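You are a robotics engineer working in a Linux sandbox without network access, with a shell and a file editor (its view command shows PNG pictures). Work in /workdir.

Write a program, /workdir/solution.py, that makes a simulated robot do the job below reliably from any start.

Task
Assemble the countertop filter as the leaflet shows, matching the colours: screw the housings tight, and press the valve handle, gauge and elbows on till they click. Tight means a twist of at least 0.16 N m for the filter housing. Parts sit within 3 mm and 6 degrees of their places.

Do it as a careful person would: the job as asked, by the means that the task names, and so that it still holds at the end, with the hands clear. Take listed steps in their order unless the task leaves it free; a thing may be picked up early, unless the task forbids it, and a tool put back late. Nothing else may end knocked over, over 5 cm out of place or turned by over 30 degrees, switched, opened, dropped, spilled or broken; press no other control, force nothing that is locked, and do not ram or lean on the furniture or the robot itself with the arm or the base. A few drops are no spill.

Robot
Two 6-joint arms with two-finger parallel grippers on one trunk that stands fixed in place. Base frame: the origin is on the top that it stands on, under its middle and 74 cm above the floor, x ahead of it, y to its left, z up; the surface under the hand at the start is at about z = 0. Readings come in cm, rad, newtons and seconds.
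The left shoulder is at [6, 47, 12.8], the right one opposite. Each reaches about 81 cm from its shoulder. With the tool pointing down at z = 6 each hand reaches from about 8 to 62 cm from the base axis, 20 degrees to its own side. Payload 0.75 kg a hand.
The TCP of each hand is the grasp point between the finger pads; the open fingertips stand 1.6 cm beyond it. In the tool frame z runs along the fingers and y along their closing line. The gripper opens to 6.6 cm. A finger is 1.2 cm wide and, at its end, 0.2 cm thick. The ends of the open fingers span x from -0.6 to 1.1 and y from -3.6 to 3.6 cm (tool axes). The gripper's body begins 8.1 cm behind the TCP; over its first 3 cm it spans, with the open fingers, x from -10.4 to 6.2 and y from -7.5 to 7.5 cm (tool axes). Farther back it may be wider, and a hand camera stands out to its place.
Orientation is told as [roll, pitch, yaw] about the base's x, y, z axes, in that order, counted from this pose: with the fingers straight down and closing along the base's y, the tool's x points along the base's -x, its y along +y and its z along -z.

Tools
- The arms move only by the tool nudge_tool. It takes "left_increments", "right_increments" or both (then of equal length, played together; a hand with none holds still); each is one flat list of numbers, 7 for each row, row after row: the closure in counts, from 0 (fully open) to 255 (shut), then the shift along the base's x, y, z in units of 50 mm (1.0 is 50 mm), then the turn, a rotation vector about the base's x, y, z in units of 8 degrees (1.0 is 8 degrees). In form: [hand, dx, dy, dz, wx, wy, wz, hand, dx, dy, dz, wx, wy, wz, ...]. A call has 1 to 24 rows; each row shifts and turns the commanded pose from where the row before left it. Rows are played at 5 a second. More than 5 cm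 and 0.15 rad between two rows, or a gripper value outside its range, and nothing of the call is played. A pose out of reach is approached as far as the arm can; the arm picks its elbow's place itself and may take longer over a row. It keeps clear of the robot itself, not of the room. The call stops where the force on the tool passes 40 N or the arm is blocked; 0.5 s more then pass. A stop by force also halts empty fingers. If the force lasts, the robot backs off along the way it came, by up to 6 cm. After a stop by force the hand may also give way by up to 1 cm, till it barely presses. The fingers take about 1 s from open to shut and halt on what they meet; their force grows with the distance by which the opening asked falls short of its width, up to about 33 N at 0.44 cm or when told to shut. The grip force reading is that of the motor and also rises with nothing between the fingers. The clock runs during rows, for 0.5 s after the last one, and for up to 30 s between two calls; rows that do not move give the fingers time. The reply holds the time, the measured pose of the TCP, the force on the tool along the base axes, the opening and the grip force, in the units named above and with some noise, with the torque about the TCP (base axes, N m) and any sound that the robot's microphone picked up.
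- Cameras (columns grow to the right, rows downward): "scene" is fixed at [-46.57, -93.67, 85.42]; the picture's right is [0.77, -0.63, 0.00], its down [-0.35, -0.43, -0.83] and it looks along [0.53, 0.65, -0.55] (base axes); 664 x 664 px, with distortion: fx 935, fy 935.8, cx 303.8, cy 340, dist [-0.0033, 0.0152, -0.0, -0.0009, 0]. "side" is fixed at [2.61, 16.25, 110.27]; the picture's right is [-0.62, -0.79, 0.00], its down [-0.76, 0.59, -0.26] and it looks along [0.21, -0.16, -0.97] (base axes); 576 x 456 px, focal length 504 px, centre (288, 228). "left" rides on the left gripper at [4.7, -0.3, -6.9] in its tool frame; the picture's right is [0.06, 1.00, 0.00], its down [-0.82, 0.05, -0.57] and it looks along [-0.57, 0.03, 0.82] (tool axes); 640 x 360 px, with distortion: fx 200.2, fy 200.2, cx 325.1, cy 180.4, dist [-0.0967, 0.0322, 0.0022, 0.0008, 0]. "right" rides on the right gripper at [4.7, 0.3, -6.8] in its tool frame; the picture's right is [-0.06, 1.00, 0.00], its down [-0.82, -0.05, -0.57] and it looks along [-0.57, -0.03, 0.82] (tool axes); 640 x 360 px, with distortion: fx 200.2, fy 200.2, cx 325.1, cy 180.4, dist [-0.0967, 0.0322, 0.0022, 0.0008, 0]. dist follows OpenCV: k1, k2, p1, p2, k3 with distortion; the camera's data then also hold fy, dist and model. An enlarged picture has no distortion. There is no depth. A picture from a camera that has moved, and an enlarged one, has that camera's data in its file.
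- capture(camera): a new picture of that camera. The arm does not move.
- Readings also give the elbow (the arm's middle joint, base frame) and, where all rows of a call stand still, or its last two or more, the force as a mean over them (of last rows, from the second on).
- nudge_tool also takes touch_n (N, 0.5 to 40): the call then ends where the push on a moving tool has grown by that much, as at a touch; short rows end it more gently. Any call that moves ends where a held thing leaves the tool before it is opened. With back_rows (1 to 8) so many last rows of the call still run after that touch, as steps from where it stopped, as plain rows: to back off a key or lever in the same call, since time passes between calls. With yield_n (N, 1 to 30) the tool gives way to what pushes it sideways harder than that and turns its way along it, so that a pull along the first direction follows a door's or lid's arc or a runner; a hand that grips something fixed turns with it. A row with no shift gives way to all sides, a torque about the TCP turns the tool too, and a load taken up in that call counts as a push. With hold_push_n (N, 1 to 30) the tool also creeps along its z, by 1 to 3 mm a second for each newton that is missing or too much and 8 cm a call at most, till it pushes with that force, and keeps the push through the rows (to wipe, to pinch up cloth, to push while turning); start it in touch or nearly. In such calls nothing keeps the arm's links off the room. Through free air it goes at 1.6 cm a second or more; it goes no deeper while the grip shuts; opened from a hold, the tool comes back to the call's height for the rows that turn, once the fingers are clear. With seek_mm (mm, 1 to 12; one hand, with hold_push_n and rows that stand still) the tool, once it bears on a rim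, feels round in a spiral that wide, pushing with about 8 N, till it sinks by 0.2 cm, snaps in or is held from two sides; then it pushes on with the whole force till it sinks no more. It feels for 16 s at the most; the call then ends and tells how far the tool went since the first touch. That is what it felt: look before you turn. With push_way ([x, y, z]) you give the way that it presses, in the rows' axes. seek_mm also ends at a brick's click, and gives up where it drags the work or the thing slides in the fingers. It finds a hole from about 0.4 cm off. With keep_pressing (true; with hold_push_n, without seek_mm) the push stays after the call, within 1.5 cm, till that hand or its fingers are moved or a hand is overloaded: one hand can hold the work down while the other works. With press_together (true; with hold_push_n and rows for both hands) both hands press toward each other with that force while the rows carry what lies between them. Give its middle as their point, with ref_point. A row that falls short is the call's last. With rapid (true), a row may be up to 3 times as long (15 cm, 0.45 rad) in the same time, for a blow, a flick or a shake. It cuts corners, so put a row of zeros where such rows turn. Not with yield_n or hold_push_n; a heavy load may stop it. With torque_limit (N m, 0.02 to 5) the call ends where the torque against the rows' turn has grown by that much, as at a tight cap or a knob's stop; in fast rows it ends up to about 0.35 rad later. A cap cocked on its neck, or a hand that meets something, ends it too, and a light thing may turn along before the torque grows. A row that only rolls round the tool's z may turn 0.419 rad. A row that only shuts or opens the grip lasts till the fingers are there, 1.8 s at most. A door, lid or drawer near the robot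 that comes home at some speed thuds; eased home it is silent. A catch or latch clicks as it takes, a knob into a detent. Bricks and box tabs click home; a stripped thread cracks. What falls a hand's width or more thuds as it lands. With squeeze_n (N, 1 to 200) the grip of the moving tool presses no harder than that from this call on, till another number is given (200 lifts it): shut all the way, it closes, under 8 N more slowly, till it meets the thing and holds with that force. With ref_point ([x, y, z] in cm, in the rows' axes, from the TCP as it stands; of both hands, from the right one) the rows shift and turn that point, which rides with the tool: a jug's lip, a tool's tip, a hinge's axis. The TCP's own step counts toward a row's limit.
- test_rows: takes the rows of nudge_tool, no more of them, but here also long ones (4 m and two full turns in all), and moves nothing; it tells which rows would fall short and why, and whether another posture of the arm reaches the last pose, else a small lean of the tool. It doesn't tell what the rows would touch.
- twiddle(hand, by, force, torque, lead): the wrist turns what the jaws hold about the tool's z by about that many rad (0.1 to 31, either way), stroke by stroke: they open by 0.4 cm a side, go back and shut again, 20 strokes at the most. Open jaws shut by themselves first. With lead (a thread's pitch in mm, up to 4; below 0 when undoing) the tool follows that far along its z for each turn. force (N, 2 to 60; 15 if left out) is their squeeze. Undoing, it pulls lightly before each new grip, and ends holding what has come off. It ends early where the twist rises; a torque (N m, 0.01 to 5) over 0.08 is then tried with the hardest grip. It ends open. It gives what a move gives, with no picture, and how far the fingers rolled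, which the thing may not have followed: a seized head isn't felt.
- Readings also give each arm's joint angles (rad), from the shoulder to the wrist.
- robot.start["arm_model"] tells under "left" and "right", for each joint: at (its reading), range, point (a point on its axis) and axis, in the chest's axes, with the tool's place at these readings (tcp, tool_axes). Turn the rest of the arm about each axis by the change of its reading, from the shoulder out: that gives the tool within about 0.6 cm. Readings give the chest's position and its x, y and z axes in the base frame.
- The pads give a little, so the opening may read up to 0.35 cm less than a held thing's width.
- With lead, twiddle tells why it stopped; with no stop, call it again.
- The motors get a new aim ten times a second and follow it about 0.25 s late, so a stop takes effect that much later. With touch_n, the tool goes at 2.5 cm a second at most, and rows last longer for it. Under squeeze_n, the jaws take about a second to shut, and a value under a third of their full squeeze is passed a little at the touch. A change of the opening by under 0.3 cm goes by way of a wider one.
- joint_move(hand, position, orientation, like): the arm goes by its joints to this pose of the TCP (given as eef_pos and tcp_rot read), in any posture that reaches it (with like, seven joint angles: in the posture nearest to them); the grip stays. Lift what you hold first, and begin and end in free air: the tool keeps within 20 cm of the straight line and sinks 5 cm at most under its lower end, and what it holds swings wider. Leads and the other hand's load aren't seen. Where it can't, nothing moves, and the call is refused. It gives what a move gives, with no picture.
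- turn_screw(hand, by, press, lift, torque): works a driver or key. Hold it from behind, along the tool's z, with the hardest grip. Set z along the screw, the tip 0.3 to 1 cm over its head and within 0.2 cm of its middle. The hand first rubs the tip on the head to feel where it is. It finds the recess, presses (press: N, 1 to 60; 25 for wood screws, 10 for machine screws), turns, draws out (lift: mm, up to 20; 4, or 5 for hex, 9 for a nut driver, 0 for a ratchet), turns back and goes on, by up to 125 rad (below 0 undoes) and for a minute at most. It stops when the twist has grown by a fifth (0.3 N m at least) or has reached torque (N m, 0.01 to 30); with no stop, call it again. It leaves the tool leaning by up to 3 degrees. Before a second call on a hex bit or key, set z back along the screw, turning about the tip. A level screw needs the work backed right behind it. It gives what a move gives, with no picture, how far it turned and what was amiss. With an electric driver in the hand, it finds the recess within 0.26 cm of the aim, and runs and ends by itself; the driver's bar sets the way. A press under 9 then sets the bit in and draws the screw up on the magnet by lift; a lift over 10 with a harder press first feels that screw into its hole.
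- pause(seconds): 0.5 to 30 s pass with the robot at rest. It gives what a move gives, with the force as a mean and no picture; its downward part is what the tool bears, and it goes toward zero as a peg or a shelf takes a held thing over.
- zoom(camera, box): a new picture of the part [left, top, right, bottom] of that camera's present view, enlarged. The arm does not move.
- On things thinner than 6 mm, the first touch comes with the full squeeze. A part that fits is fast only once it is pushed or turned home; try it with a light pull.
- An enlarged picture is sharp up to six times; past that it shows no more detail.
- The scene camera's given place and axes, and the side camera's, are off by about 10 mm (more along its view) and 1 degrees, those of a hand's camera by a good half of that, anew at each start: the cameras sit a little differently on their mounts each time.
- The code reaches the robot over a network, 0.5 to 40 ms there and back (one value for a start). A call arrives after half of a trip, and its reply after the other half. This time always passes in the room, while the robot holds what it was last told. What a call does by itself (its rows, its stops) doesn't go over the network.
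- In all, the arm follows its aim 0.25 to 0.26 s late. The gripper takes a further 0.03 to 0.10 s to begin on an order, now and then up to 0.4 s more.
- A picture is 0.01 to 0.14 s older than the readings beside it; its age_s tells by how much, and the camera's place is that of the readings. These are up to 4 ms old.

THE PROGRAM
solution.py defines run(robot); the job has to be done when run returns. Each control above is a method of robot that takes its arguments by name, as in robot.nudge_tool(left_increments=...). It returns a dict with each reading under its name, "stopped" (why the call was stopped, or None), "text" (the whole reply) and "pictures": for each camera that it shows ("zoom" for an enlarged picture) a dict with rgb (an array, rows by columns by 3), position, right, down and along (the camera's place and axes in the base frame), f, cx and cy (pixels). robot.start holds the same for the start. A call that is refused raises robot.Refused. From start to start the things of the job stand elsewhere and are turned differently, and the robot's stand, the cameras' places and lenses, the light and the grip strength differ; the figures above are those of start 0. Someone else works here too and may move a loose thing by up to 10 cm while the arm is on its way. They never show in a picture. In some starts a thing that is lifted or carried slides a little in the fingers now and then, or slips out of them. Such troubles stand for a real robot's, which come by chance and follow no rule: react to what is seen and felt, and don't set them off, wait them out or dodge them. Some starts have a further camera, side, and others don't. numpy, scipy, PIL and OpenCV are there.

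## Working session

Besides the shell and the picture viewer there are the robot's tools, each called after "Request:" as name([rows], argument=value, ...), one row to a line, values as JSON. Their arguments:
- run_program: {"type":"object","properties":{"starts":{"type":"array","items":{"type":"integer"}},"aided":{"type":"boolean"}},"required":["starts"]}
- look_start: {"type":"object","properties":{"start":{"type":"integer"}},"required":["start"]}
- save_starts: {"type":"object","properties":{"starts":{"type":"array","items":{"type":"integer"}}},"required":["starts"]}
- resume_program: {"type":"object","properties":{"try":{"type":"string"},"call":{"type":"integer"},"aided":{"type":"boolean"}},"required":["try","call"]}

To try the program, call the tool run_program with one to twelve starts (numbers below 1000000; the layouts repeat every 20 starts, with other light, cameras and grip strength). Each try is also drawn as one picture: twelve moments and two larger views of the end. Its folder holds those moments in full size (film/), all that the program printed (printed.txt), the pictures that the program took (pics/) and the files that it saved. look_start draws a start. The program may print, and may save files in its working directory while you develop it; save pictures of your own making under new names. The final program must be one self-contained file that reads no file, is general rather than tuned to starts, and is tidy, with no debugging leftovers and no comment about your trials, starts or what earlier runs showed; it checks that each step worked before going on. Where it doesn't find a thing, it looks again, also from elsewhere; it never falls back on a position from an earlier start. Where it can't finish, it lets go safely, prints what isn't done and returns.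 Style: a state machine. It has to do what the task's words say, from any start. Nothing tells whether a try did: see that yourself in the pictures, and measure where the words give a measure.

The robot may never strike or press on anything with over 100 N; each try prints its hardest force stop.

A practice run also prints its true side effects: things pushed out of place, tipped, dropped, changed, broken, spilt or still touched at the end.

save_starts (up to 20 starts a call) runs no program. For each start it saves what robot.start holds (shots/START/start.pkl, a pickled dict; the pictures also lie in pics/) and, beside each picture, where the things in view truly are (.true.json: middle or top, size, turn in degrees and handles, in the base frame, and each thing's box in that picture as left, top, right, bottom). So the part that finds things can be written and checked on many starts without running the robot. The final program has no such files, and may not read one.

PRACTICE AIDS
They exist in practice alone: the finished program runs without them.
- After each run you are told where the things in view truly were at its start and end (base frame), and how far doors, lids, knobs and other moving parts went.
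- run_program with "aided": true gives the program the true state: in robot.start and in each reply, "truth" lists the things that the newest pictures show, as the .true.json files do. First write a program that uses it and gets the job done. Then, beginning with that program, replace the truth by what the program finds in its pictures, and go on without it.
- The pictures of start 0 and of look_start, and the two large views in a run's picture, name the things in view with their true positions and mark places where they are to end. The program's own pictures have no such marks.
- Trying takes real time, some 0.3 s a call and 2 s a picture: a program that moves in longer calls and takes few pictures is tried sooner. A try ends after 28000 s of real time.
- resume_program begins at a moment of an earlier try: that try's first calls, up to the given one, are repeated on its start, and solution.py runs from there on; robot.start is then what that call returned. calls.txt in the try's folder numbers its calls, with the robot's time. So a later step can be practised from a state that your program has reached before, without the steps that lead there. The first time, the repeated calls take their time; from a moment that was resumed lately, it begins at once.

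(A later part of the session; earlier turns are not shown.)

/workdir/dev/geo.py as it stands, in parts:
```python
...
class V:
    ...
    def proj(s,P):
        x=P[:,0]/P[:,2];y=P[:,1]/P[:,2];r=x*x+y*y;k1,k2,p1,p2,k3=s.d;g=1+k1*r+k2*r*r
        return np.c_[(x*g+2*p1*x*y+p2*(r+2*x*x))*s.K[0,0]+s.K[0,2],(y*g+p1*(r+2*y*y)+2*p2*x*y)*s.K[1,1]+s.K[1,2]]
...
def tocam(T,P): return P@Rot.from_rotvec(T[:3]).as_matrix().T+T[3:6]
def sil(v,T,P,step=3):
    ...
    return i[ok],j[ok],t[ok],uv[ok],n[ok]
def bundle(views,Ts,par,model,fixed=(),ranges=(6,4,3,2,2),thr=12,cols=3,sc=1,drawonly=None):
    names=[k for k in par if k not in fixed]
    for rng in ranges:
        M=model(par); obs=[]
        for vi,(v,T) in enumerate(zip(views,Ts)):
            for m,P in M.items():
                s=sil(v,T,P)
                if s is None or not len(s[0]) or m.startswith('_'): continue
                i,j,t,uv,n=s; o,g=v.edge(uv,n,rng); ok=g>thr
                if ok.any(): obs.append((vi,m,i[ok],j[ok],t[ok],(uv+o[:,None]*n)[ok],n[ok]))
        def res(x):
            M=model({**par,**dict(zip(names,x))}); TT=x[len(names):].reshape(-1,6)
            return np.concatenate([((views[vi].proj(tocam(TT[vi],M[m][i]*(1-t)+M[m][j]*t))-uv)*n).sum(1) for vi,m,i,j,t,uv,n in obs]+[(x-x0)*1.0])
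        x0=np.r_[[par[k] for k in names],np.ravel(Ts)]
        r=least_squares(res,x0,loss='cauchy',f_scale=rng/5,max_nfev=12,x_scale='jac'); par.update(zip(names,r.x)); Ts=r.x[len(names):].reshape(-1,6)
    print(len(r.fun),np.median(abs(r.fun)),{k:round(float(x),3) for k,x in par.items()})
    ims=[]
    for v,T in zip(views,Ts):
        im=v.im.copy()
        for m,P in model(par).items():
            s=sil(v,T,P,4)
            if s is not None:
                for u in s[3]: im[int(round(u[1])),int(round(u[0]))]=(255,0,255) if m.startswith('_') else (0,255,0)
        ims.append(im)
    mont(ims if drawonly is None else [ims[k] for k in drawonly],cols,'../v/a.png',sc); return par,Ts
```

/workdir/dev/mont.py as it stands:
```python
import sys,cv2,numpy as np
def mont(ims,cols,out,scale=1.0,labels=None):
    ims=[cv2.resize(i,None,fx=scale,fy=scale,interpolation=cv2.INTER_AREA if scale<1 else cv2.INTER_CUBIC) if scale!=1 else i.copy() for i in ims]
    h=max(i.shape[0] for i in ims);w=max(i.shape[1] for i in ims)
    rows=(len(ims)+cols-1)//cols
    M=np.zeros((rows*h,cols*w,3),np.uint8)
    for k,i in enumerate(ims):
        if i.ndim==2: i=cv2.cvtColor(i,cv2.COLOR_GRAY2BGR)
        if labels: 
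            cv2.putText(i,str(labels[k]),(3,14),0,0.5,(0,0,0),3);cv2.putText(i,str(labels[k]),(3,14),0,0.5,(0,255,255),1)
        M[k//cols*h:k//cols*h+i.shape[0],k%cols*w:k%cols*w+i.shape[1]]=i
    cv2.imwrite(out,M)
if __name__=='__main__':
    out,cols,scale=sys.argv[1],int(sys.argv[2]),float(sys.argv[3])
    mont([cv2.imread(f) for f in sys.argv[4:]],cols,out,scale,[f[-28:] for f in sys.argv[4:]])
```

View /workdir/v/a.png

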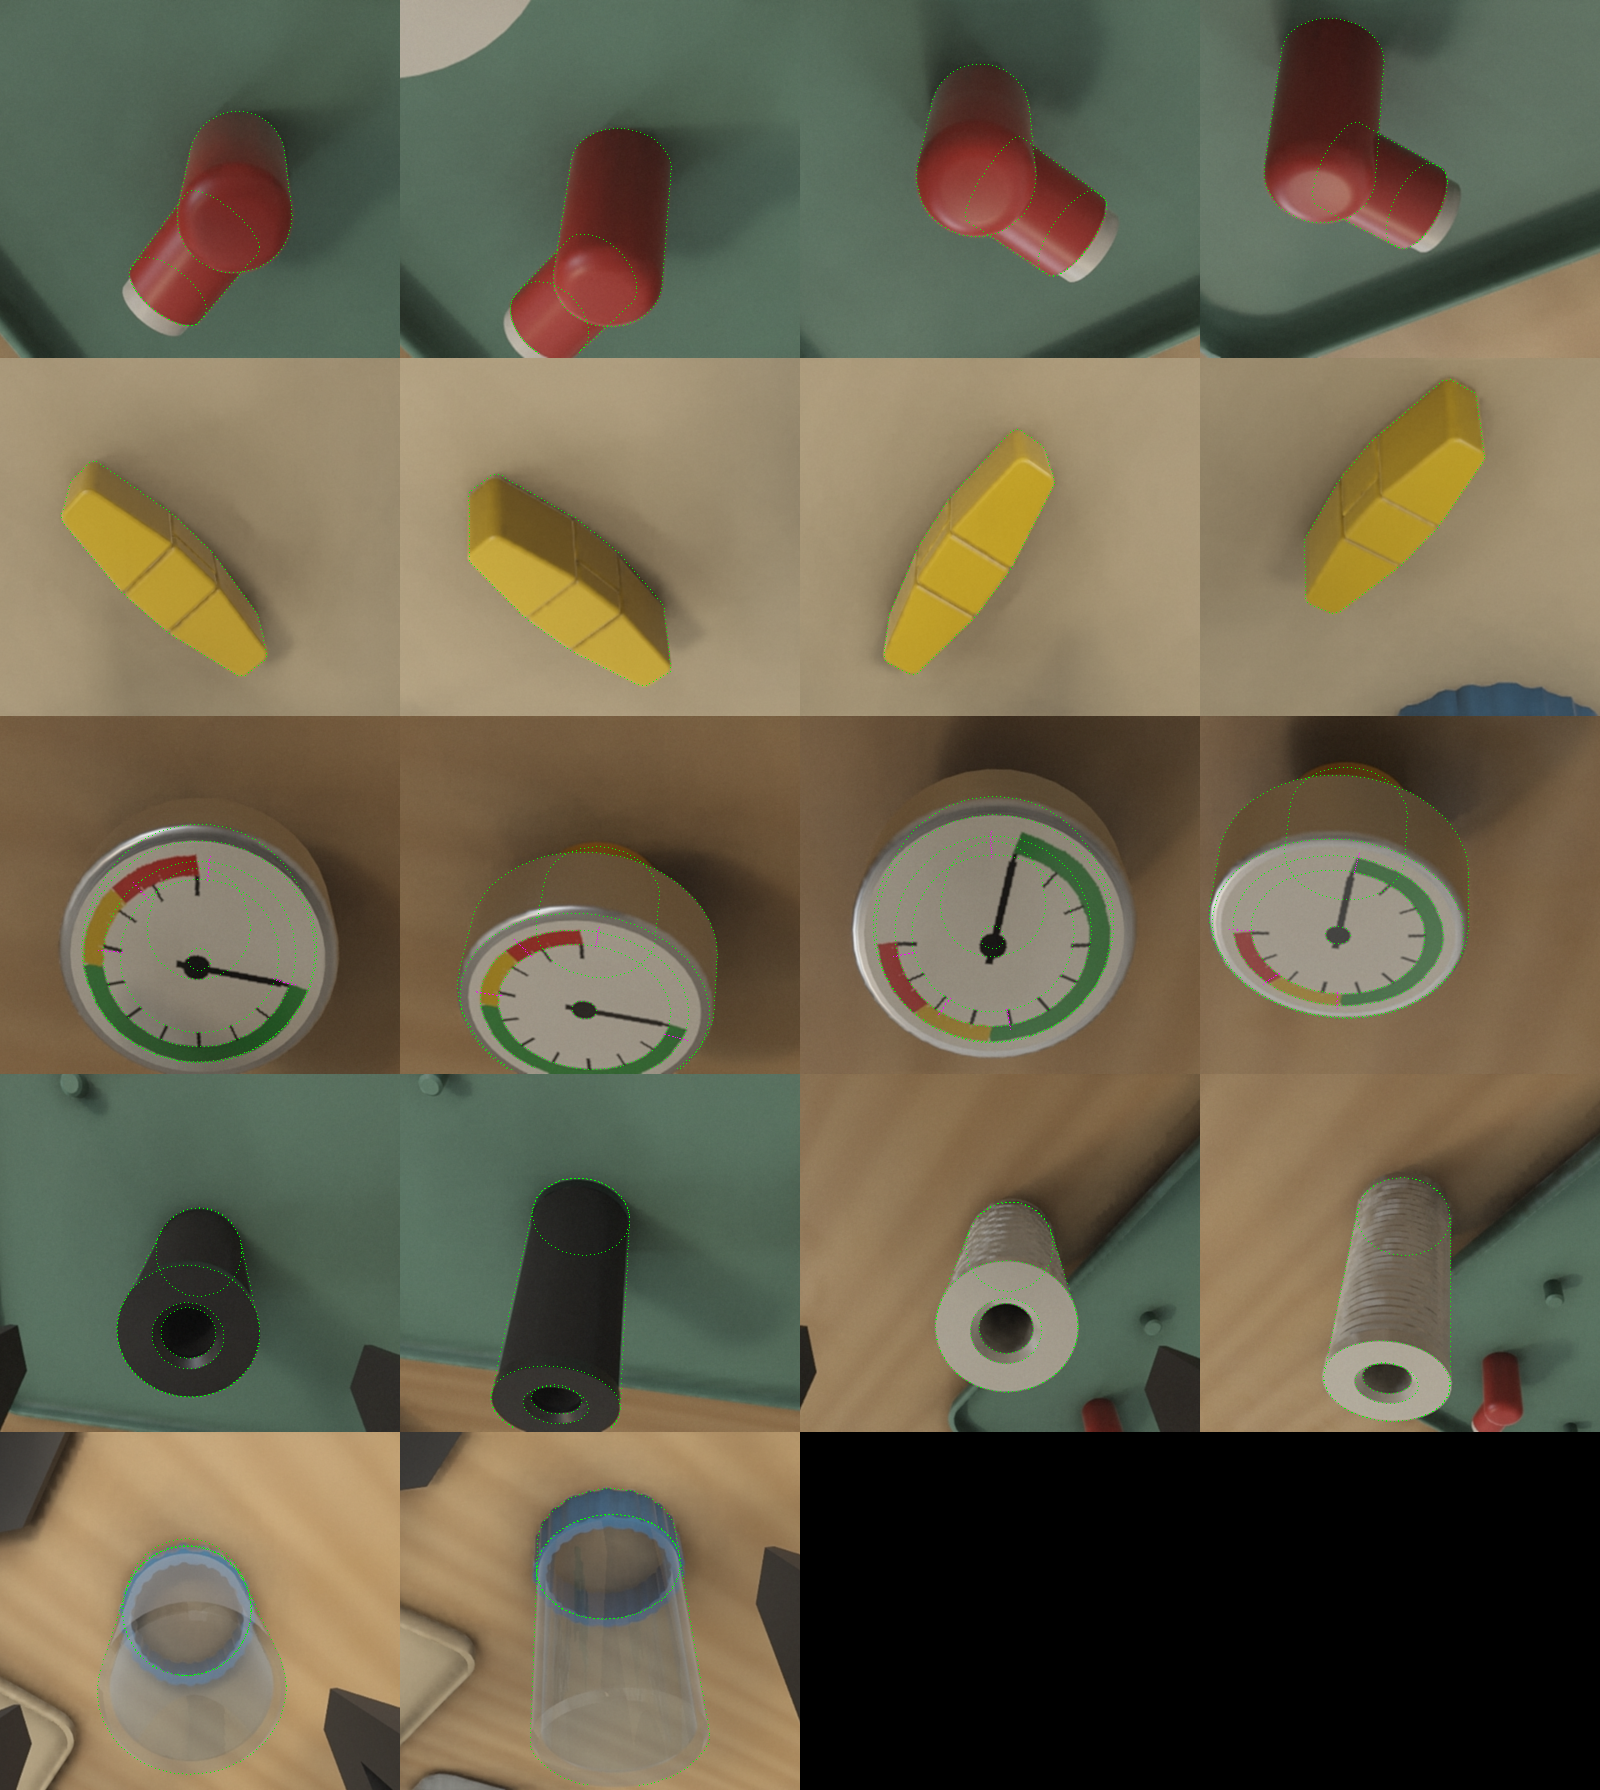

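```bash
cd /workdir; python3 dev/mont.py v/a.png 4 0.72 shots/{0,1,2,3,4,5,6,7,8,9}/pics/000_left.png shots/{10,11,12,13,14,15,16,17,18,19}/pics/000_right.png; cd dev; cat > c1.py <<'E'
from geo import *
rows=[]
for s in range(20):
  for cam in('left','right','scene'):
    im=cv2.imread(f'../shots/{s}/pics/000_{cam}.png')[...,::-1].astype(np.float32)
    if cam!='scene': im=im[:170]
    sm=cv2.GaussianBlur(im,(0,0),1); L=np.log(sm+8); a=L[...,0]-L[...,1]; b=L[...,2]-L[...,1]
    w=(a>0.1)&(a<0.42)&(b<-0.3)&(b>-0.75)
    rows.append([np.median(a[w]),np.median(b[w]),np.median(sm[...,1][w]),np.median(abs(im-sm)[...,1][w])*1.5])
R=np.array(rows).reshape(20,3,4)
for k in range(3): print(R[:,k].min(0),R[:,k].mean(0),R[:,k].max(0))
print(np.std(R[:,0]-R[:,1],0))
E
python3 c1.py
```

```text
[ 0.191 -0.403 76.818  0.672] [  0.232  -0.362 103.716   1.043] [  0.285  -0.31  127.839   1.914]
[ 0.152 -0.398 97.295  0.648] [  0.208  -0.341 120.315   1.142] [  0.274  -0.307 175.475   1.97 ]
[ 0.159 -0.38  67.591  0.757] [  0.202  -0.347 114.486   1.299] [  0.238  -0.328 145.938   2.405]
[ 0.023  0.026 22.844  0.555]
```

View /workdir/v/a.png

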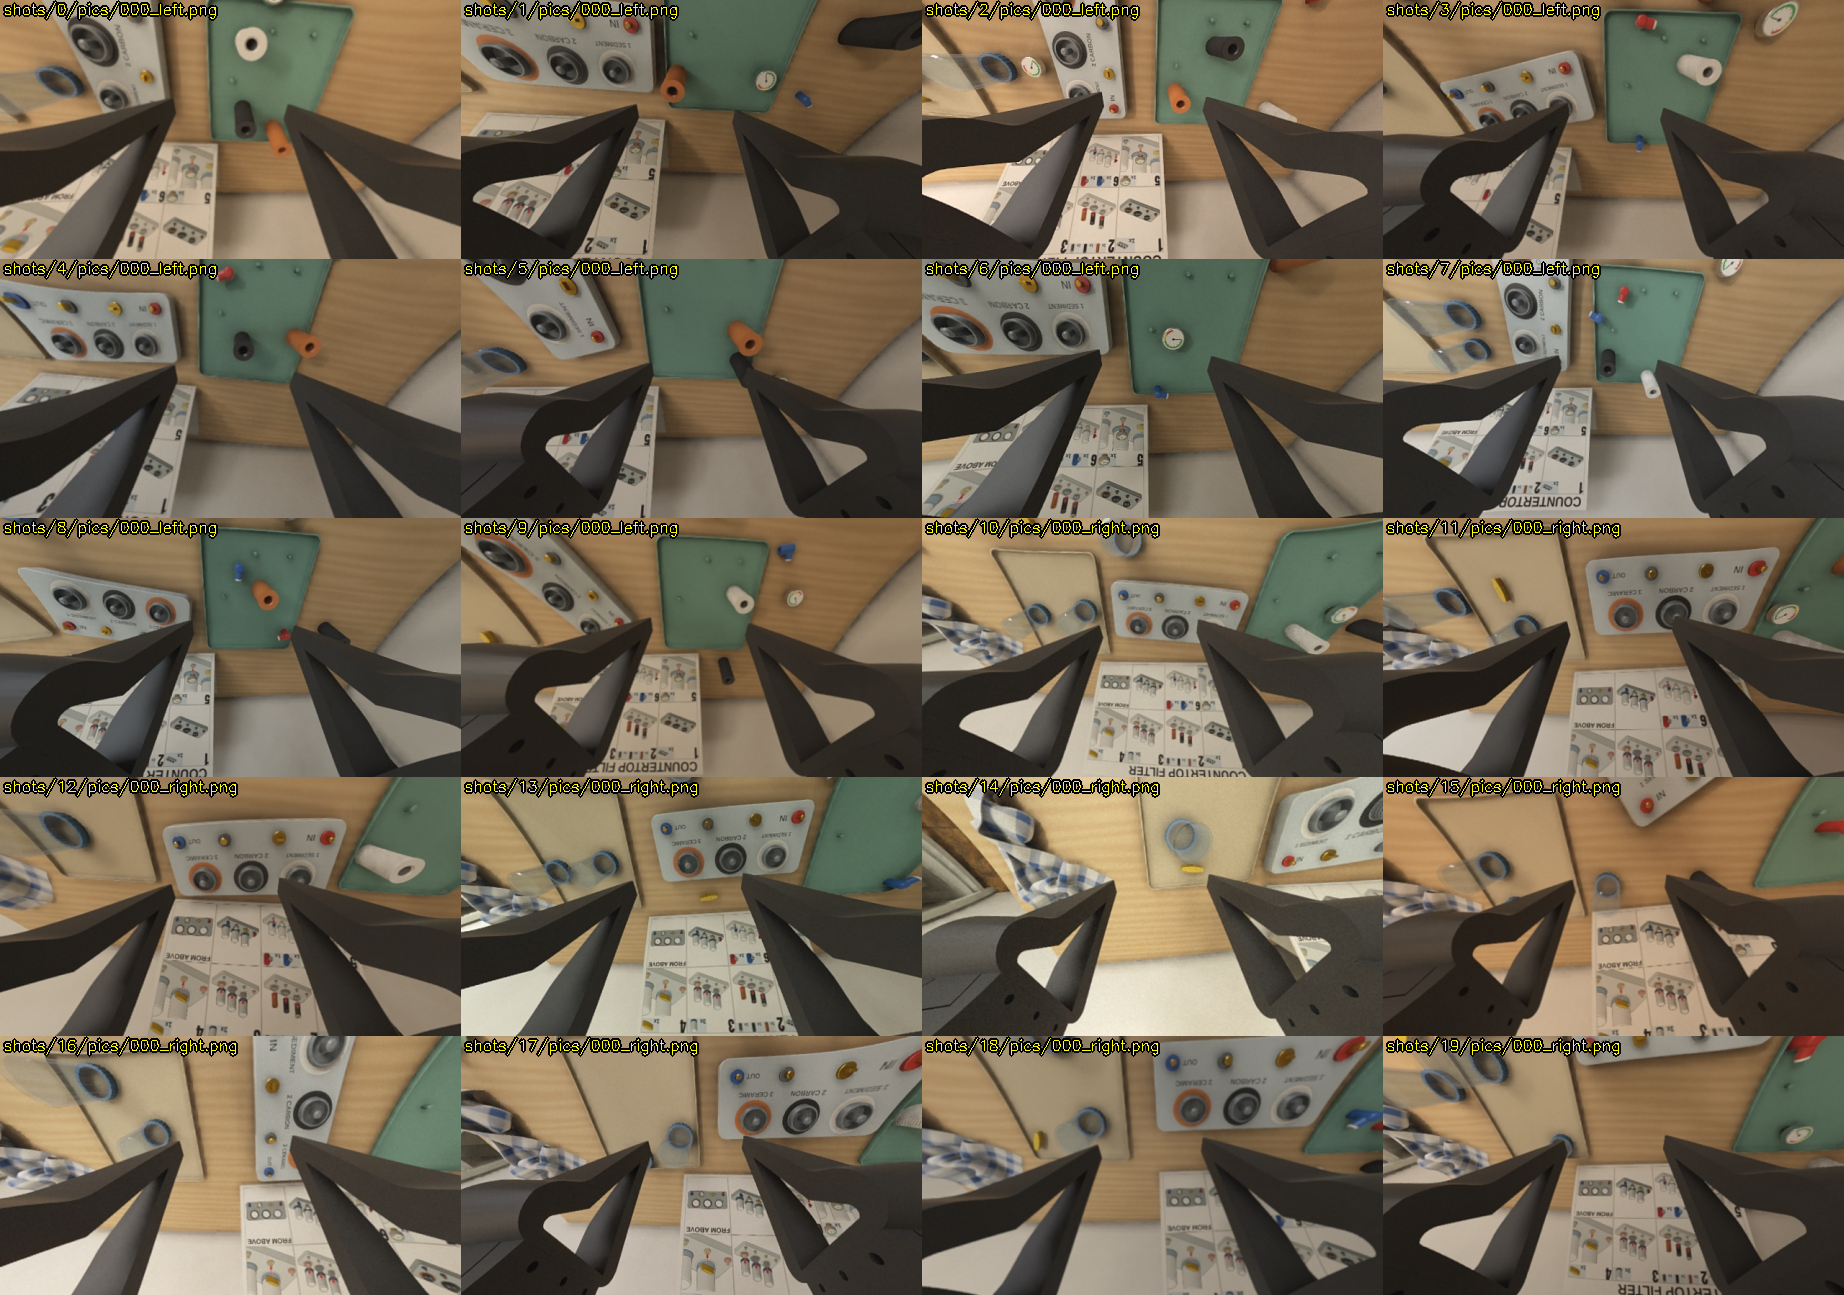

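```bash
cd /workdir/dev; cat > g4.py <<'E'
from geo import *
R0=np.diag([-1.,1,-1])
def model(p):
    g=type('P',(),p); M={}
    for s in(-1,1):
        M[f'f{s}']=np.array([[g.x1,s*g.w,1.6],[g.x0,s*g.w,1.6],[g.x1,s*(g.w+g.t),1.6],[g.x0,s*(g.w+g.t),1.6],[g.X1,s*(g.w+g.yi),-1.4],[g.X0,s*(g.w+g.yi),-1.4],[g.X1,s*(g.w+g.yo),-1.4],[g.X0,s*(g.w+g.yo),-1.4]])
    return M
par=dict(x1=0.6,x0=-0.6,w=3.33,t=0.2,X1=1.6,X0=-1.6,yi=0.3,yo=1.5)
views=[];Ts=[];N=[]
for s in range(20):
    d=pickle.load(open(f'../shots/{s}/start.pkl','rb'))
    for h in('left','right'):
        v=V(f'../shots/{s}/pics/000_{h}.png'); Rt=Rot.from_euler('xyz',d[h+'_tcp_rot']).as_matrix()@R0
        R=v.R.T@Rt; t=v.R.T@(np.array(d[h+'_eef_pos'])-v.p); T=np.r_[Rot.from_matrix(R).as_rotvec(),t]; N.append(T.copy())
        L=cv2.GaussianBlur(np.log(v.fl.max(2)+8),(0,0),1.5); P=[];n=[]
        for Q in model(par).values():
            i,j,tt,uv,nn=sil(v,T,Q); q=Q[i]*(1-tt)+Q[j]*tt; k=q[:,2]>-1.3; P.append(q[k]);n.append(nn[k])
        P=tocam(T,np.vstack(P));n=np.vstack(n); g=np.arange(-1.3,1.31,0.1); G=np.stack(np.meshgrid(g,g,g),-1).reshape(-1,3)
        uv=v.proj((P[None]+G[:,None]).reshape(-1,3)).reshape(len(G),-1,2)
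        f=lambda u:cv2.remap(L,u[...,0].astype(np.float32),u[...,1].astype(np.float32),1)
        sc=np.clip(f(uv+2*n)-f(uv-2*n),-0.6,0.6).mean(1); T[3:]+=G[sc.argmax()]
        views.append(v);Ts.append(T)
par,_=bundle(views[:12],Ts[:12],par,model,fixed=['x1','w','X1'],ranges=(5,4,3,2),drawonly=[0,1,2,3],cols=2,sc=1.5)
import shutil; shutil.copy('../v/a.png','../v/b.png')
E=[]
for v,T,n in zip(views,Ts,N):
    import io,contextlib
    with contextlib.redirect_stdout(io.StringIO()): _,T=bundle([v],[T],par,model,fixed=list(par),ranges=(5,3,2))
    T=T[0]; Rn=Rot.from_rotvec(n[:3]); tip=np.array([[0,0,1.6]])
    E.append(np.r_[np.degrees((Rn.inv()*Rot.from_rotvec(T[:3])).as_rotvec()),Rn.inv().apply(tocam(T,tip)-tocam(n,tip))[0]])
E=np.array(E); print(np.median(E[::2],0),np.median(E[1::2],0),E.mean(0),E.std(0),abs(E).max(0),sep='\n')
E
time python3 g4.py
```

```text
1580 0.13450550396216354 {'x1': 0.6, 'x0': -0.419, 'w': 3.33, 't': 0.219, 'X1': 1.6, 'X0': -1.437, 'yi': 0.538, 'yo': 2.007}
[1.205 9.247 0.578 0.236 0.038 0.122]
[-0.883  9.44  -0.719  0.303 -0.085 -0.092]
[-0.365  8.716 -0.105  0.283 -0.038  0.026]
[2.008 2.355 1.177 0.43  0.301 0.687]
[ 6.94  10.528  3.274  1.306  0.685  1.794]
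real	0m23.591s
user	0m24.854s
sys	0m2.448s
```

View /workdir/v/b.png

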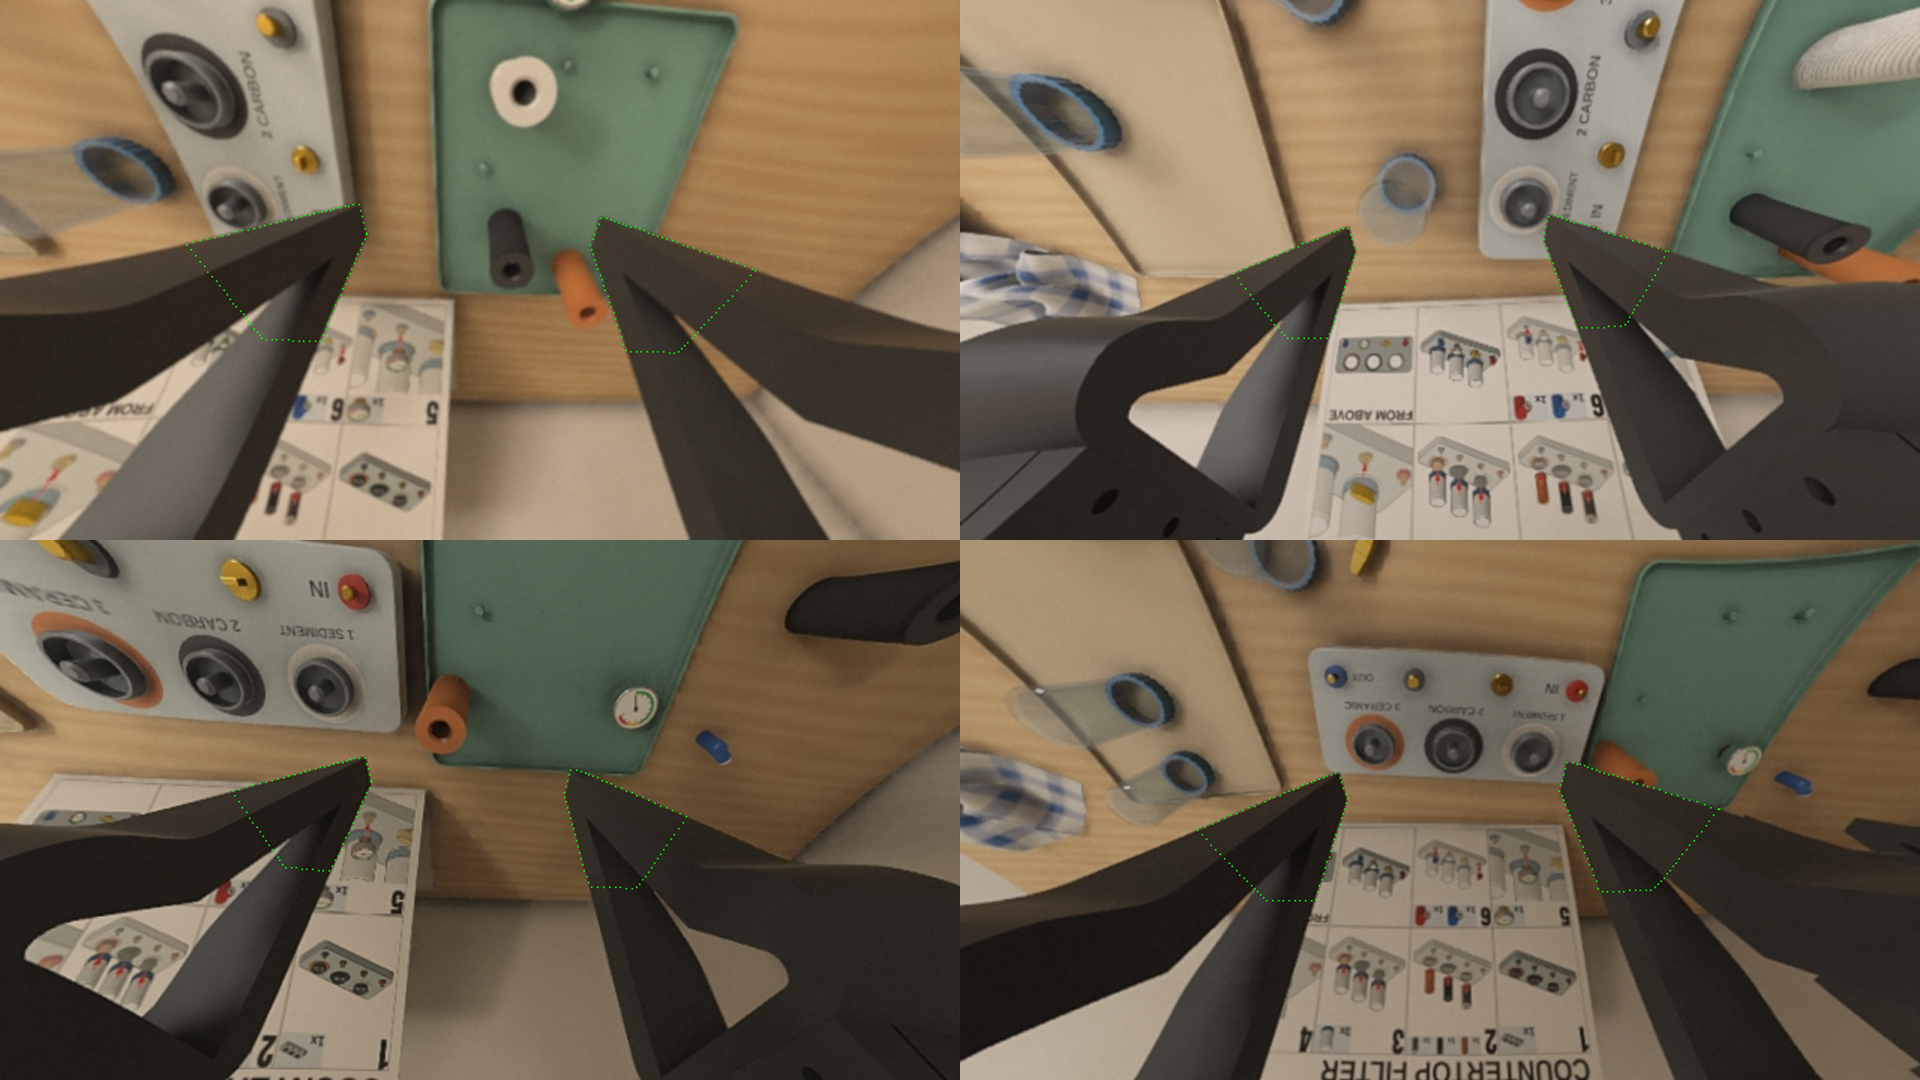

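```bash
cd /workdir/dev; python3 - <<'E'
s=open('geo.py').read()
s=s.replace("drawonly=None):","drawonly=None,prior=None):").replace("[(x-x0)*1.0])","[(x-x0)*1.0]+([prior(TT)] if prior else []))")
open('geo.py','w').write(s)
s=open('g4.py').read()
s=s[:s.index("par,_=bundle")]+'''
N=np.array(N)
def dev(TT):
    Rn=Rot.from_rotvec(N[:,:3]); Rt=Rot.from_rotvec(TT[:,:3])
    return np.c_[np.degrees((Rn.inv()*Rt).as_rotvec()),-Rt.inv().apply(TT[:,3:])+Rn.inv().apply(N[:,3:])]
par,Ts=bundle(views,Ts,par,model,fixed=['w'],ranges=(5,3,2),drawonly=[0,1,2,3],cols=2,sc=1.5,prior=lambda TT:np.r_[np.repeat(dev(TT).mean(0)*3,50),np.repeat(dev(TT)[:,:3].ravel()*0.1,30)])
E=dev(Ts); print(np.median(E[::2],0),np.median(E[1::2],0),E.mean(0),E.std(0),abs(E).max(0),E[:8],sep='\\n')
'''
open('g4.py','w').write(s)
E
time python3 g4.py
```

```text
8484 0.06155082397579717 {'x1': 0.776, 'x0': -0.378, 'w': 3.33, 't': 0.355, 'X1': 1.393, 'X0': -1.657, 'yi': 0.404, 'yo': 1.601}
[ 0.318 -0.125  0.002 -0.071 -0.079  0.045]
[-0.326  0.078 -0.279 -0.217  0.109  0.52 ]
[ 0.044 -0.    -0.044 -0.139  0.056  0.258]
[0.615 0.337 0.613 0.398 0.369 0.622]
[2.294 0.813 1.697 0.967 0.809 1.38 ]
[[ 0.37  -0.056 -0.15  -0.563  0.337  1.016]
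 [-0.322  0.259 -0.274  0.386  0.125 -0.148]
 [-0.905 -0.755 -0.118  0.193  0.809  0.068]
 [-0.144  0.066  0.452  0.008 -0.134  1.03 ]
 [ 2.294 -0.112  1.697 -0.716 -0.39   0.021]
 [-0.234  0.29  -0.185 -0.429  0.093  0.678]
 [ 0.14   0.003  0.067  0.218  0.108 -0.189]
 [-0.432  0.166  0.077 -0.277 -0.253  0.758]]
real	0m47.362s
user	0m52.783s
sys	0m2.370s
```

```bash
mkdir -p /workdir/src; cd /workdir/src; cat > 00_head.py <<'E'
"""Assemble the countertop filter."""
import itertools
from dataclasses import dataclass, field
from enum import Enum, auto
from functools import cached_property

import cv2
import numpy as np
from scipy.spatial import ConvexHull
from scipy.spatial.transform import Rotation

E
cat > 10_geometry.py <<'E'

# ---------------------------------------------------------------------------
# Geometry. Lengths are in cm, angles in rad, poses are 4 x 4 matrices.
# ---------------------------------------------------------------------------

DEG = np.pi / 180
X, Y, Z = np.eye(3)


def turn(vector):
    """The pose that turns by a rotation vector."""
    pose = np.eye(4)
    pose[:3, :3] = cv2.Rodrigues(np.asarray(vector, float))[0]
    return pose


def shift(vector):
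    pose = np.eye(4)
    pose[:3, 3] = vector
    return pose


def turn_about(point, vector):
    return shift(point) @ turn(vector) @ shift(-np.asarray(point))


def inverse(pose):
    result = np.eye(4)
    result[:3, :3] = pose[:3, :3].T
    result[:3, 3] = -pose[:3, 3] @ pose[:3, :3]
    return result


def apply(pose, points):
    return np.asarray(points, float) @ pose[:3, :3].T + pose[:3, 3]


def rotation_vector(pose):
    return Rotation.from_matrix(pose[:3, :3]).as_rotvec()


def norm(vectors):
    return np.linalg.norm(vectors, axis=-1)


def unit(vectors):
    return vectors / (norm(vectors)[..., None] + 1e-12)


def wrap(angle, period=2 * np.pi):
    return (angle + period / 2) % period - period / 2


def swing(start, end):
    """The shortest rotation vector from one unit vector to another."""
    axis = np.cross(start, end)
    return unit(axis) * np.arctan2(norm(axis), start @ end)


def tilt_of(pose):
    return np.arccos(np.clip(pose[2, 2], -1, 1))


def yaw_of(pose):
    """The turn about the vertical that is left when the pose's tilt is taken out."""
    return np.arctan2(pose[1, 0] - pose[0, 1], pose[0, 0] + pose[1, 1])


def upright(place, yaw=0.0):
    return shift(place) @ turn(Z * yaw)


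def circle(radius, z=0.0, centre=(0, 0), start=0.0, end=360.0, count=49):
    angles = np.linspace(start, end, count) * DEG
    return np.c_[centre[0] + radius * np.cos(angles), centre[1] + radius * np.sin(angles), np.full(count, z)]


def lathe(profile, centre=(0, 0), count=49):
    """The points of a round body, from its (radius, z) pairs."""
    return np.vstack([circle(radius, z, centre, count=count)[1:] for radius, z in profile])


def box(xs, ys, zs):
    return np.array(list(itertools.product(xs, ys, zs)), float)

E
cat > 20_shapes.py <<'E'

# ---------------------------------------------------------------------------
# What the things look like
# ---------------------------------------------------------------------------

@dataclass(frozen=True)
class Paint:
    """A colour, told by log(R/G), log(B/G) and log(G), and the step that marks its border."""
    test: object
    lead: tuple = None
    step: float = 0.15

    def covers(self, logs):
        green = logs[..., 1]
        return self.test(logs[..., 0] - green, logs[..., 2] - green, green)

    def contrast(self, inside, outside):
        change = inside - outside
        return (norm(change) if self.lead is None else change @ np.float32(self.lead)) / self.step


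RED = Paint(lambda r, b, g: (r > 0.42) & (r + b > 0.27), (1, -1.5, 0.5), 0.2)
BLUE = Paint(lambda r, b, g: (b > 0.16) & (b - r > 0.3), (-0.5, -0.5, 1), 0.2)
SKY = Paint(lambda r, b, g: (b > 0.0) & (b - r > 0.1), (-1, 0, 1), 0.1)
ORANGE = Paint(lambda r, b, g: (r > 0.44) & (b < -0.3) & (abs(r + b) < 0.27), (1, -1, 0), 0.12)
YELLOW = Paint(lambda r, b, g: (b + r < -0.42) & (r > 0.0), (-0.5, 1.5, -1), 0.2)
GREEN = Paint(lambda r, b, g: (r < -0.2) & (b < -0.22) & (r + b < -0.58), (-0.5, 1, -0.5), 0.15)
SCALE = Paint(lambda r, b, g: np.hypot(r - 0.06, b + 0.1) > 0.25, (0, 0, -1), 0.2)
BLACK = Paint(lambda r, b, g: (g < 4.5) & (abs(r - 0.05) < 0.17) & (abs(b + 0.05) < 0.2), (0, -1, 0), 0.22)
WHITE = Paint(lambda r, b, g: (g > 4.2) & (abs(r - 0.07) < 0.12) & (abs(b + 0.09) < 0.14), None, 0.17)
GREY = Paint(lambda r, b, g: (g > 3.7) & (abs(r) < 0.14) & (abs(b + 0.04) < 0.15), (-1, 0, 1), 0.15)
GLASS = Paint(lambda r, b, g: g > 3.0, (-1, 0, 1), 0.05)
DARKER = Paint(lambda r, b, g: g > 0.0, (0, -1, 0), 0.15)


class Solid:
    """A convex body. Its outline depends on where it is seen from."""

    def __init__(self, points, paint=None, weight=1.0):
        self.points, self.paint, self.weight = np.asarray(points, float), paint, weight

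    @cached_property
    def planes(self):
        return np.unique(ConvexHull(self.points).equations.round(4), axis=0)

    def outline(self, pose):
        """Starts and ends of the border's pieces, with the paint on their left in the picture."""
        seen = apply(pose, self.points)
        points, seen = self.points[seen[:, 2] > 0.5], seen[seen[:, 2] > 0.5]
        if len(points) < 3:
            return points[:0], points[:0]
        order = cv2.convexHull(np.float32(1000 * seen[:, :2] / seen[:, 2:]), clockwise=True, returnPoints=False).ravel()
        return points[order], points[np.roll(order, -1)]

    def hides(self, pose, seen, margin, reach=1.0):
        """Which of the lines of sight, followed to `reach` times their length, pass through the body."""
        normals = self.planes[:, :3] @ pose[:3, :3].T
        room = margin - self.planes[:, 3] + normals @ pose[:3, 3]
        rate = seen @ normals.T
        crossing = room / np.where(abs(rate) < 1e-9, 1e-9, rate)
        enter = np.where(rate < 0, crossing, 0).max(1)
        leave = np.where(rate >= 0, crossing, reach).min(1)
        return np.maximum(enter, 0) < np.minimum(leave, reach)

    def gap(self, points):
        """A lower bound of the points' distances from the body, below zero inside it."""
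        return (points @ self.planes[:, :3].T + self.planes[:, 3]).max(-1)


class Patch:
    """A flat, painted area that faces up, given by its border, anticlockwise."""

    def __init__(self, points, paint, weight=1.0):
        self.points, self.paint, self.weight = points, paint, weight

    def outline(self, pose):
        count = len(self.points) - 1 if inverse(pose)[2, 3] > self.points[0, 2] else 0
        return self.points[:count], self.points[1:count + 1]


class Bore:
    """A round hole along z through which the background shows."""

    def __init__(self, radius, bottom, top, paint, weight=1.0):
        self.rim, self.ends, self.paint, self.weight = circle(radius)[::-1], (bottom, top), paint, weight

    def outline(self, pose):
        starts, ends = self.rim[:-1].copy(), self.rim[1:].copy()
        wall_shows = ((inverse(pose)[:3, 3] - starts) * starts).sum(1) < 0
        starts[:, 2] = ends[:, 2] = np.where(wall_shows, *self.ends)
        return starts, ends


@dataclass
class Shape:
    solids: list
    borders: list


PLATE_TOP = 3.0
SOCKETS = {"sediment": (-8.8, 2.8), "carbon": (0.0, 2.8), "ceramic": (8.8, 2.8)}
STUBS = {"red": (-12.2, -4.2), "valve": (-4.4, -4.2), "gauge": (4.4, -4.2), "blue": (12.2, -4.2)}


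def foot_shape():
    """Its origin is the middle of the plate's top; x runs from IN to OUT, y from the stubs to the sockets."""
    corners = [(x * 13.37, y * 5.17) for x in (-1, 1) for y in (-1, 1)]
    plate = Solid(np.vstack([lathe([(1.63, -2.35), (1.63, -0.15), (1.48, 0)], at, 25) for at in corners]), GREY, 0.4)
    rings = [Patch(circle(3.3, 0, SOCKETS[name], count=97), paint)
             for name, paint in (("sediment", Paint(WHITE.test, (1, 0, 0), 0.08)), ("carbon", BLACK), ("ceramic", ORANGE))]
    discs = [Solid(lathe([(1.1, 0), (1.1, 0.44), (1.04, 0.5)], STUBS[name]), paint)
             for name, paint in (("red", RED), ("valve", YELLOW), ("blue", BLUE))]
    discs.append(Solid(lathe([(1.1, 0), (1.1, 0.44), (1.04, 0.5)], STUBS["gauge"]), DARKER, 0.3))
    pins = [Solid(lathe([(radius, 0.5), (radius, top - 0.1), (radius - 0.1, top)], STUBS[name], 25), YELLOW, 0.5)
            for name, radius, top in (("red", 0.4, 1.8), ("gauge", 0.55, 1.7), ("blue", 0.4, 1.8))]
    blade = Solid(box((-0.5, 0.5), (-0.2, 0.2), (0.5, 1.5)) + [*STUBS["valve"], 0])
    necks = [Solid(lathe(profile, at, 25)) for at in SOCKETS.values()
             for profile in ([(2.33, 0), (2.33, 1.2)], [(0.65, 0), (0.65, 2.4)])]
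    return Shape([*discs, *pins, blade, *necks], [plate, *rings, *discs, *pins])


def cartridge_shape(paint):
    body = Solid(lathe([(1.8, 0), (1.8, 8.2)]), paint)
    return Shape([body], [body, Patch(circle(0.7, 8.0), DARKER)])


def housing_shape():
    collar = Solid(lathe([(2.78, 0), (2.78, 1.4)]), SKY)
    tube = Solid(lathe([(2.75, 0), (2.75, 9.0), (2.45, 9.3)]), GLASS, 0.5)
    return Shape([tube], [collar, Bore(2.42, 0, 1.4, SKY), tube])


def handle_shape():
    body = Solid(np.vstack([box((-x, x), (-y, y), [z]) for z, cut in ((0, 0.08), (0.08, 0), (1.52, 0), (1.6, 0.08))
                            for x, y in ((0.54, 0.6 - cut), (2.12 - cut, 0.345 - cut), (2.2 - cut, 0.265 - cut))]), YELLOW)
    return Shape([body], [body])


def gauge_shape():
    head, stem = Solid(lathe([(2.0, 1.3), (2.0, 2.65), (1.9, 2.8)], count=25)), Solid(lathe([(1.1, 0), (1.1, 1.3)], count=13))
    band = np.vstack([circle(1.64, 2.8, start=-35, end=215), circle(1.36, 2.8, start=215, end=-35)])
    return Shape([head, stem], [Patch(np.vstack([band, band[:1]]), SCALE), Patch(circle(0.19, 2.8), DARKER)])


def elbow_shape(paint):
    """Its spout points along -y."""
    dome = [(0.39 + 0.46 * np.cos(angle), 2.64 + 0.46 * np.sin(angle)) for angle in np.linspace(0, np.pi / 2, 6)]
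    sideways = shift(Z * 2.22) @ turn(X * np.pi / 2)
    barrel = Solid(lathe([(0.85, 0), *dome], count=33), paint)
    spout = Solid(apply(sideways, lathe([(0.72, 0), (0.72, 1.9)], count=33)), paint)
    collet = Solid(apply(sideways, lathe([(0.62, 1.95), (0.62, 2.2)], count=13)))
    return Shape([barrel, spout, collet], [barrel, spout])


def finger_shape(width):
    """Both fingers in the tool's frame; their borders are those of the last 3 cm."""
    def section(side, z, xs, ys):
        return box(xs, [side * (width / 2 + 0.06 + y) for y in ys], [z])

    tips, roots = [], []
    for side in (-1, 1):
        middle = section(side, -1.4, (-1.67, 1.41), (0.41, 1.62))
        tips.append(Solid(np.vstack([section(side, 1.6, (-0.38, 0.78), (0, 0.35)), middle]), BLACK))
        roots.append(Solid(np.vstack([middle, section(side, -3.4, (-2.6, 2.1), (0.6, 2.7)),
                                      section(side, -5.3, (-3.2, 3.1), (0.7, 3.1)), section(side, -7.7, (-2.3, 2.3), (0.7, 3.1))])))
    return Shape(tips + roots, tips)

E
cat > 30_vision.py <<'E'

# ---------------------------------------------------------------------------
# Vision: shapes are fitted to the borders of their paint
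# ---------------------------------------------------------------------------

class Picture:
    def __init__(self, data):
        self.rgb = cv2.GaussianBlur(np.float32(data["rgb"]), (0, 0), 0.7)
        self.size = np.array(self.rgb.shape[1::-1])
        self.focal = np.array([data["f"], data.get("fy", data["f"])])
        self.centre = np.array([data["cx"], data["cy"]])
        self.distortion = np.array(data.get("dist", np.zeros(5)), float)
        self.pose = shift(data["position"])
        self.pose[:3, :3] = Rotation.from_matrix(np.array([data["right"], data["down"], data["along"]]).T).as_matrix()

    @cached_property
    def logs(self):
        return np.log(self.rgb + 8)

    def project(self, points):
        """Pixels of points in the camera's frame."""
        x, y = np.moveaxis(np.clip(points[..., :2] / np.maximum(points[..., 2:], 0.1), -4, 4), -1, 0)
        k1, k2, p1, p2, k3 = self.distortion
        r = x * x + y * y
        gain = 1 + r * (k1 + r * (k2 + r * k3))
        return self.centre + self.focal * np.stack([x * gain + 2 * p1 * x * y + p2 * (r + 2 * x * x),
                                                    y * gain + 2 * p2 * x * y + p1 * (r + 2 * y * y)], -1)

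    def rays(self, pixels):
        """Lines of sight in the camera's frame."""
        flat = (np.reshape(pixels, (-1, 1, 2)) - self.centre) / self.focal
        flat = cv2.undistortPointsIter(flat, np.eye(3), self.distortion, None, None, (cv2.TERM_CRITERIA_COUNT, 30, 0))
        return np.c_[flat[:, 0], np.ones(len(flat))]

    def shows(self, pixels, margin=3):
        return ((pixels > margin) & (pixels < self.size - 1 - margin)).all(-1)

    def find_border(self, pixels, normals, paint, reach):
        """How far out along each normal the paint ends, and where such an end was found."""
        offsets = np.arange(-np.ceil(reach) - 3, np.ceil(reach) + 3.1, 0.5)
        where = np.float32(pixels[:, None] + offsets[:, None] * normals[:, None])
        colours = np.maximum(cv2.remap(self.rgb, where, None, cv2.INTER_CUBIC, borderMode=cv2.BORDER_REPLICATE), 0)
        logs = np.log(colours + 8)
        slope = norm(colours[:, 5:-3] - colours[:, 3:-5])
        before, here, after = slope[:, :-2], slope[:, 1:-1], slope[:, 2:]
        inside, outside, offsets = logs[:, :-10], logs[:, 10:], offsets[5:-5]
        contrast = paint.contrast(inside, outside)
        steep = 5 * here > norm(colours[:, :-10] - colours[:, 10:])
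        valid = (here >= before) & (here > after) & steep & (contrast > 1) & paint.covers(inside)
        merit = np.where(valid, np.sqrt(np.clip(contrast, 0, 4) * here) * np.exp(-(offsets / reach) ** 2), 0)
        best = np.arange(len(pixels)), merit.argmax(1)
        bend = np.minimum(before[best] - 2 * here[best] + after[best], -1e-6)
        return offsets[best[1]] + np.clip(0.25 * (before[best] - after[best]) / bend, -0.5, 0.5), valid[best]


def border_samples(picture, shape, pose, blockers):
    """For each border: points of it that show, with their pixels and outward normals."""
    for border in shape.borders:
        starts, ends = border.outline(pose)
        if not len(starts):
            continue
        lengths = norm(unit(apply(pose, ends)) - unit(apply(pose, starts))) * picture.focal[0] + 1e-9
        total = np.r_[0, np.cumsum(lengths)]
        along = np.arange(0, total[-1], np.clip(total[-1] / 150, 1.5, 6))
        piece = np.searchsorted(total, along, "right") - 1
        directions = (ends - starts)[piece]
        points = starts[piece] + directions * ((along - total[piece]) / lengths[piece])[:, None]
        seen = apply(pose, points)
        keep = np.flatnonzero(picture.shows(picture.project(seen)) & (seen[:, 2] > 1))
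        for solid in shape.solids:
            if solid is not border and solid.paint is not GLASS and len(keep):
                alike = solid.paint is border.paint
                keep = keep[~solid.hides(pose, seen[keep], 0.03 * alike, 9.0 if alike else 0.995)]
        for solid, place in blockers:
            if len(keep):
                keep = keep[~solid.hides(place, seen[keep], 0.08)]
        if len(keep):
            pixels = picture.project(seen[keep])
            tangents = unit(picture.project(apply(pose, points[keep] + 1e-3 * unit(directions[keep]))) - pixels)
            yield border, points[keep], pixels, np.c_[-tangents[:, 1], tangents[:, 0]]


@dataclass
class Fit:
    pose: np.ndarray
    share: float = 0.0
    count: int = 0
    covariance: np.ndarray = field(default_factory=lambda: np.eye(6))

    def doubt(self, point):
        """The standard error across z of a point of the shape."""
        rates = np.c_[np.cross(point, [X, Y]), [X, Y]]
        return np.sqrt(np.trace(rates @ self.covariance @ rates.T))


def fit_shape(pictures, shape, guess, blockers=(), reach=0.5, slack=(0.1, 0.1, 0.1, 2, 2, 2), prior=None):
    """Refine a shape's pose in the frame of the camera that took the pictures.

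    `reach` is how far off the guess may look, `slack` how far the pose may turn about and
    shift along the shape's own axes from `prior`. The fit's share is the part of the borders
    in view that was found where the pose puts it.
    """
    prior = guess if prior is None else prior
    fit, pose, stiffness = Fit(guess), guess, 1 / np.square(slack)
    for narrowing in (1, 0.7, 0.45, 0.25, 0.12, 0, 0):
        found, expected = [], 0.0
        for picture in pictures:
            for border, points, pixels, normals in border_samples(picture, shape, pose, blockers):
                scale = picture.focal[0] / np.median(apply(pose, points)[:, 2])
                span = np.clip(narrowing * reach * scale, max(2, 0.05 * scale), 60)
                offsets, valid = picture.find_border(pixels, normals, border.paint, span)
                expected += border.weight * len(points)
                if valid.any():
                    pixels, normals = (pixels + offsets[:, None] * normals)[valid], normals[valid]
                    rays = picture.rays(pixels)
                    planes = np.cross(rays, picture.rays(pixels + np.c_[normals[:, 1], -normals[:, 0]]))
                    planes /= (planes * picture.rays(pixels + normals)).sum(1)[:, None]
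                    found.append(np.c_[points[valid], planes, np.tile([border.weight, span / 3], (len(rays), 1))])
        if sum(map(len, found)) < 10:
            return Fit(guess)
        found = np.vstack(found)
        points, planes, trust, spread = found[:, :3], found[:, 3:6], found[:, 6], found[:, 7]
        for _ in range(4):
            seen = apply(pose, points)
            errors = (planes * seen).sum(1) / seen[:, 2]
            rates = planes @ pose[:3, :3] / seen[:, 2:]
            rates = np.c_[np.cross(points, rates), rates]
            weights = trust / (1 + (errors / spread) ** 2) ** 2 / (2 * spread) ** 2
            drift = inverse(prior) @ pose
            covariance = np.linalg.inv(rates.T @ (rates * weights[:, None]) + np.diag(stiffness))
            step = -covariance @ (rates.T @ (weights * errors) + stiffness * np.r_[rotation_vector(drift), drift[:3, 3]])
            pose = pose @ shift(step[3:]) @ turn(step[:3])
        close = abs(errors) < 1.8 * spread
        fit = Fit(pose, trust[close].sum() / expected, int(close.sum()), covariance)
    return fit

E
cd ../dev; cat > lib.py <<'E'
import glob,json,pickle,sys,os,time
import numpy as np
np.set_printoptions(precision=3,suppress=True,linewidth=220)
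for _f in sorted(glob.glob('/workdir/src/*.py')): exec(compile(open(_f).read(),_f,'exec'))
sys.path.insert(0,'/workdir/dev')
from mont import mont
def load(f):
    j=json.load(open(f[:-4]+'.json')); j['rgb']=cv2.imread(f)[...,::-1]; p=Picture(j); p.raw=j['rgb']; return p
def draw(pic,items,im=None,sc=1):
    if im is None: im=cv2.resize(np.ascontiguousarray(np.uint8(np.clip(pic.rgb,0,255))[...,::-1]),None,fx=sc,fy=sc,interpolation=cv2.INTER_CUBIC)
    for shape,pose,bl in items:
        for border,points,px,n in border_samples(pic,shape,pose,bl):
            o,ok=pic.find_border(px,n,border.paint,3)
            for u,k in zip((px+0.5)*sc-0.5,ok&(abs(o)<1.3)): im[int(round(u[1])),int(round(u[0]))]=(0,255,0) if k else (255,0,255)
    return im
def eul(T): return Rotation.from_matrix(T[:3,:3]).as_euler('xyz',degrees=True)
def p6(T): return np.r_[T[:3,3],rotation_vector(T)/DEG]
E
cat > t1.py <<'E'
from lib import *
D='../runs/006_start13/pics/'; F=foot_shape(); W=upright([34,-6.5,3.5],-87.2*DEG); ims=[]
for a,b in(('003_right','004'),('007_right','008'),('010_right','011'),('014_right','015'),('017_right','018')):
    g=None
    for f in(a,b+'_zoom'):
        p=load(D+f+'.png'); t=time.time(); r=fit_shape([p],F,inverse(p.pose)@W if g is None else g,reach=1.5 if g is None else 0.4); g=r.pose
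        T=p.pose@r.pose; print(f,T[:3,3],eul(T),round(r.share,2),r.count,round(r.doubt([0,0,0]),4),round(time.time()-t,2)); ims.append(draw(p,[(F,r.pose,())]))
mont(ims[:8],2,'../v/a.png')
E
python3 t1.py
```

```text
003_right [34.017 -6.563  3.55 ] [  1.131   0.052 -87.24 ] 0.67 508 0.0165 0.12
004_zoom [34.033 -6.535  3.564] [  1.193   0.089 -87.236] 0.65 642 0.0077 0.16
007_right [34.42  -6.858  3.506] [  1.219   0.113 -87.207] 0.55 403 0.0179 0.1
008_zoom [34.407 -6.835  3.51 ] [  1.352   0.122 -87.179] 0.57 383 0.0082 0.09
010_right [34.972 -5.52   3.542] [  1.063   0.393 -87.14 ] 0.68 434 0.0125 0.11
011_zoom [34.959 -5.525  3.547] [  1.181   0.358 -87.132] 0.71 529 0.0066 0.14
014_right [34.923 -7.023  3.05 ] [  2.429  -0.255 -87.666] 0.89 406 0.0277 0.11
015_zoom [34.899 -7.025  3.071] [  2.528  -0.208 -87.624] 0.88 552 0.0121 0.1
017_right [33.407 -6.341  3.405] [  1.013  -0.74  -86.912] 0.66 381 0.0116 0.1
018_zoom [33.41  -6.324  3.418] [  0.938  -0.745 -86.948] 0.61 363 0.0074 0.09
```

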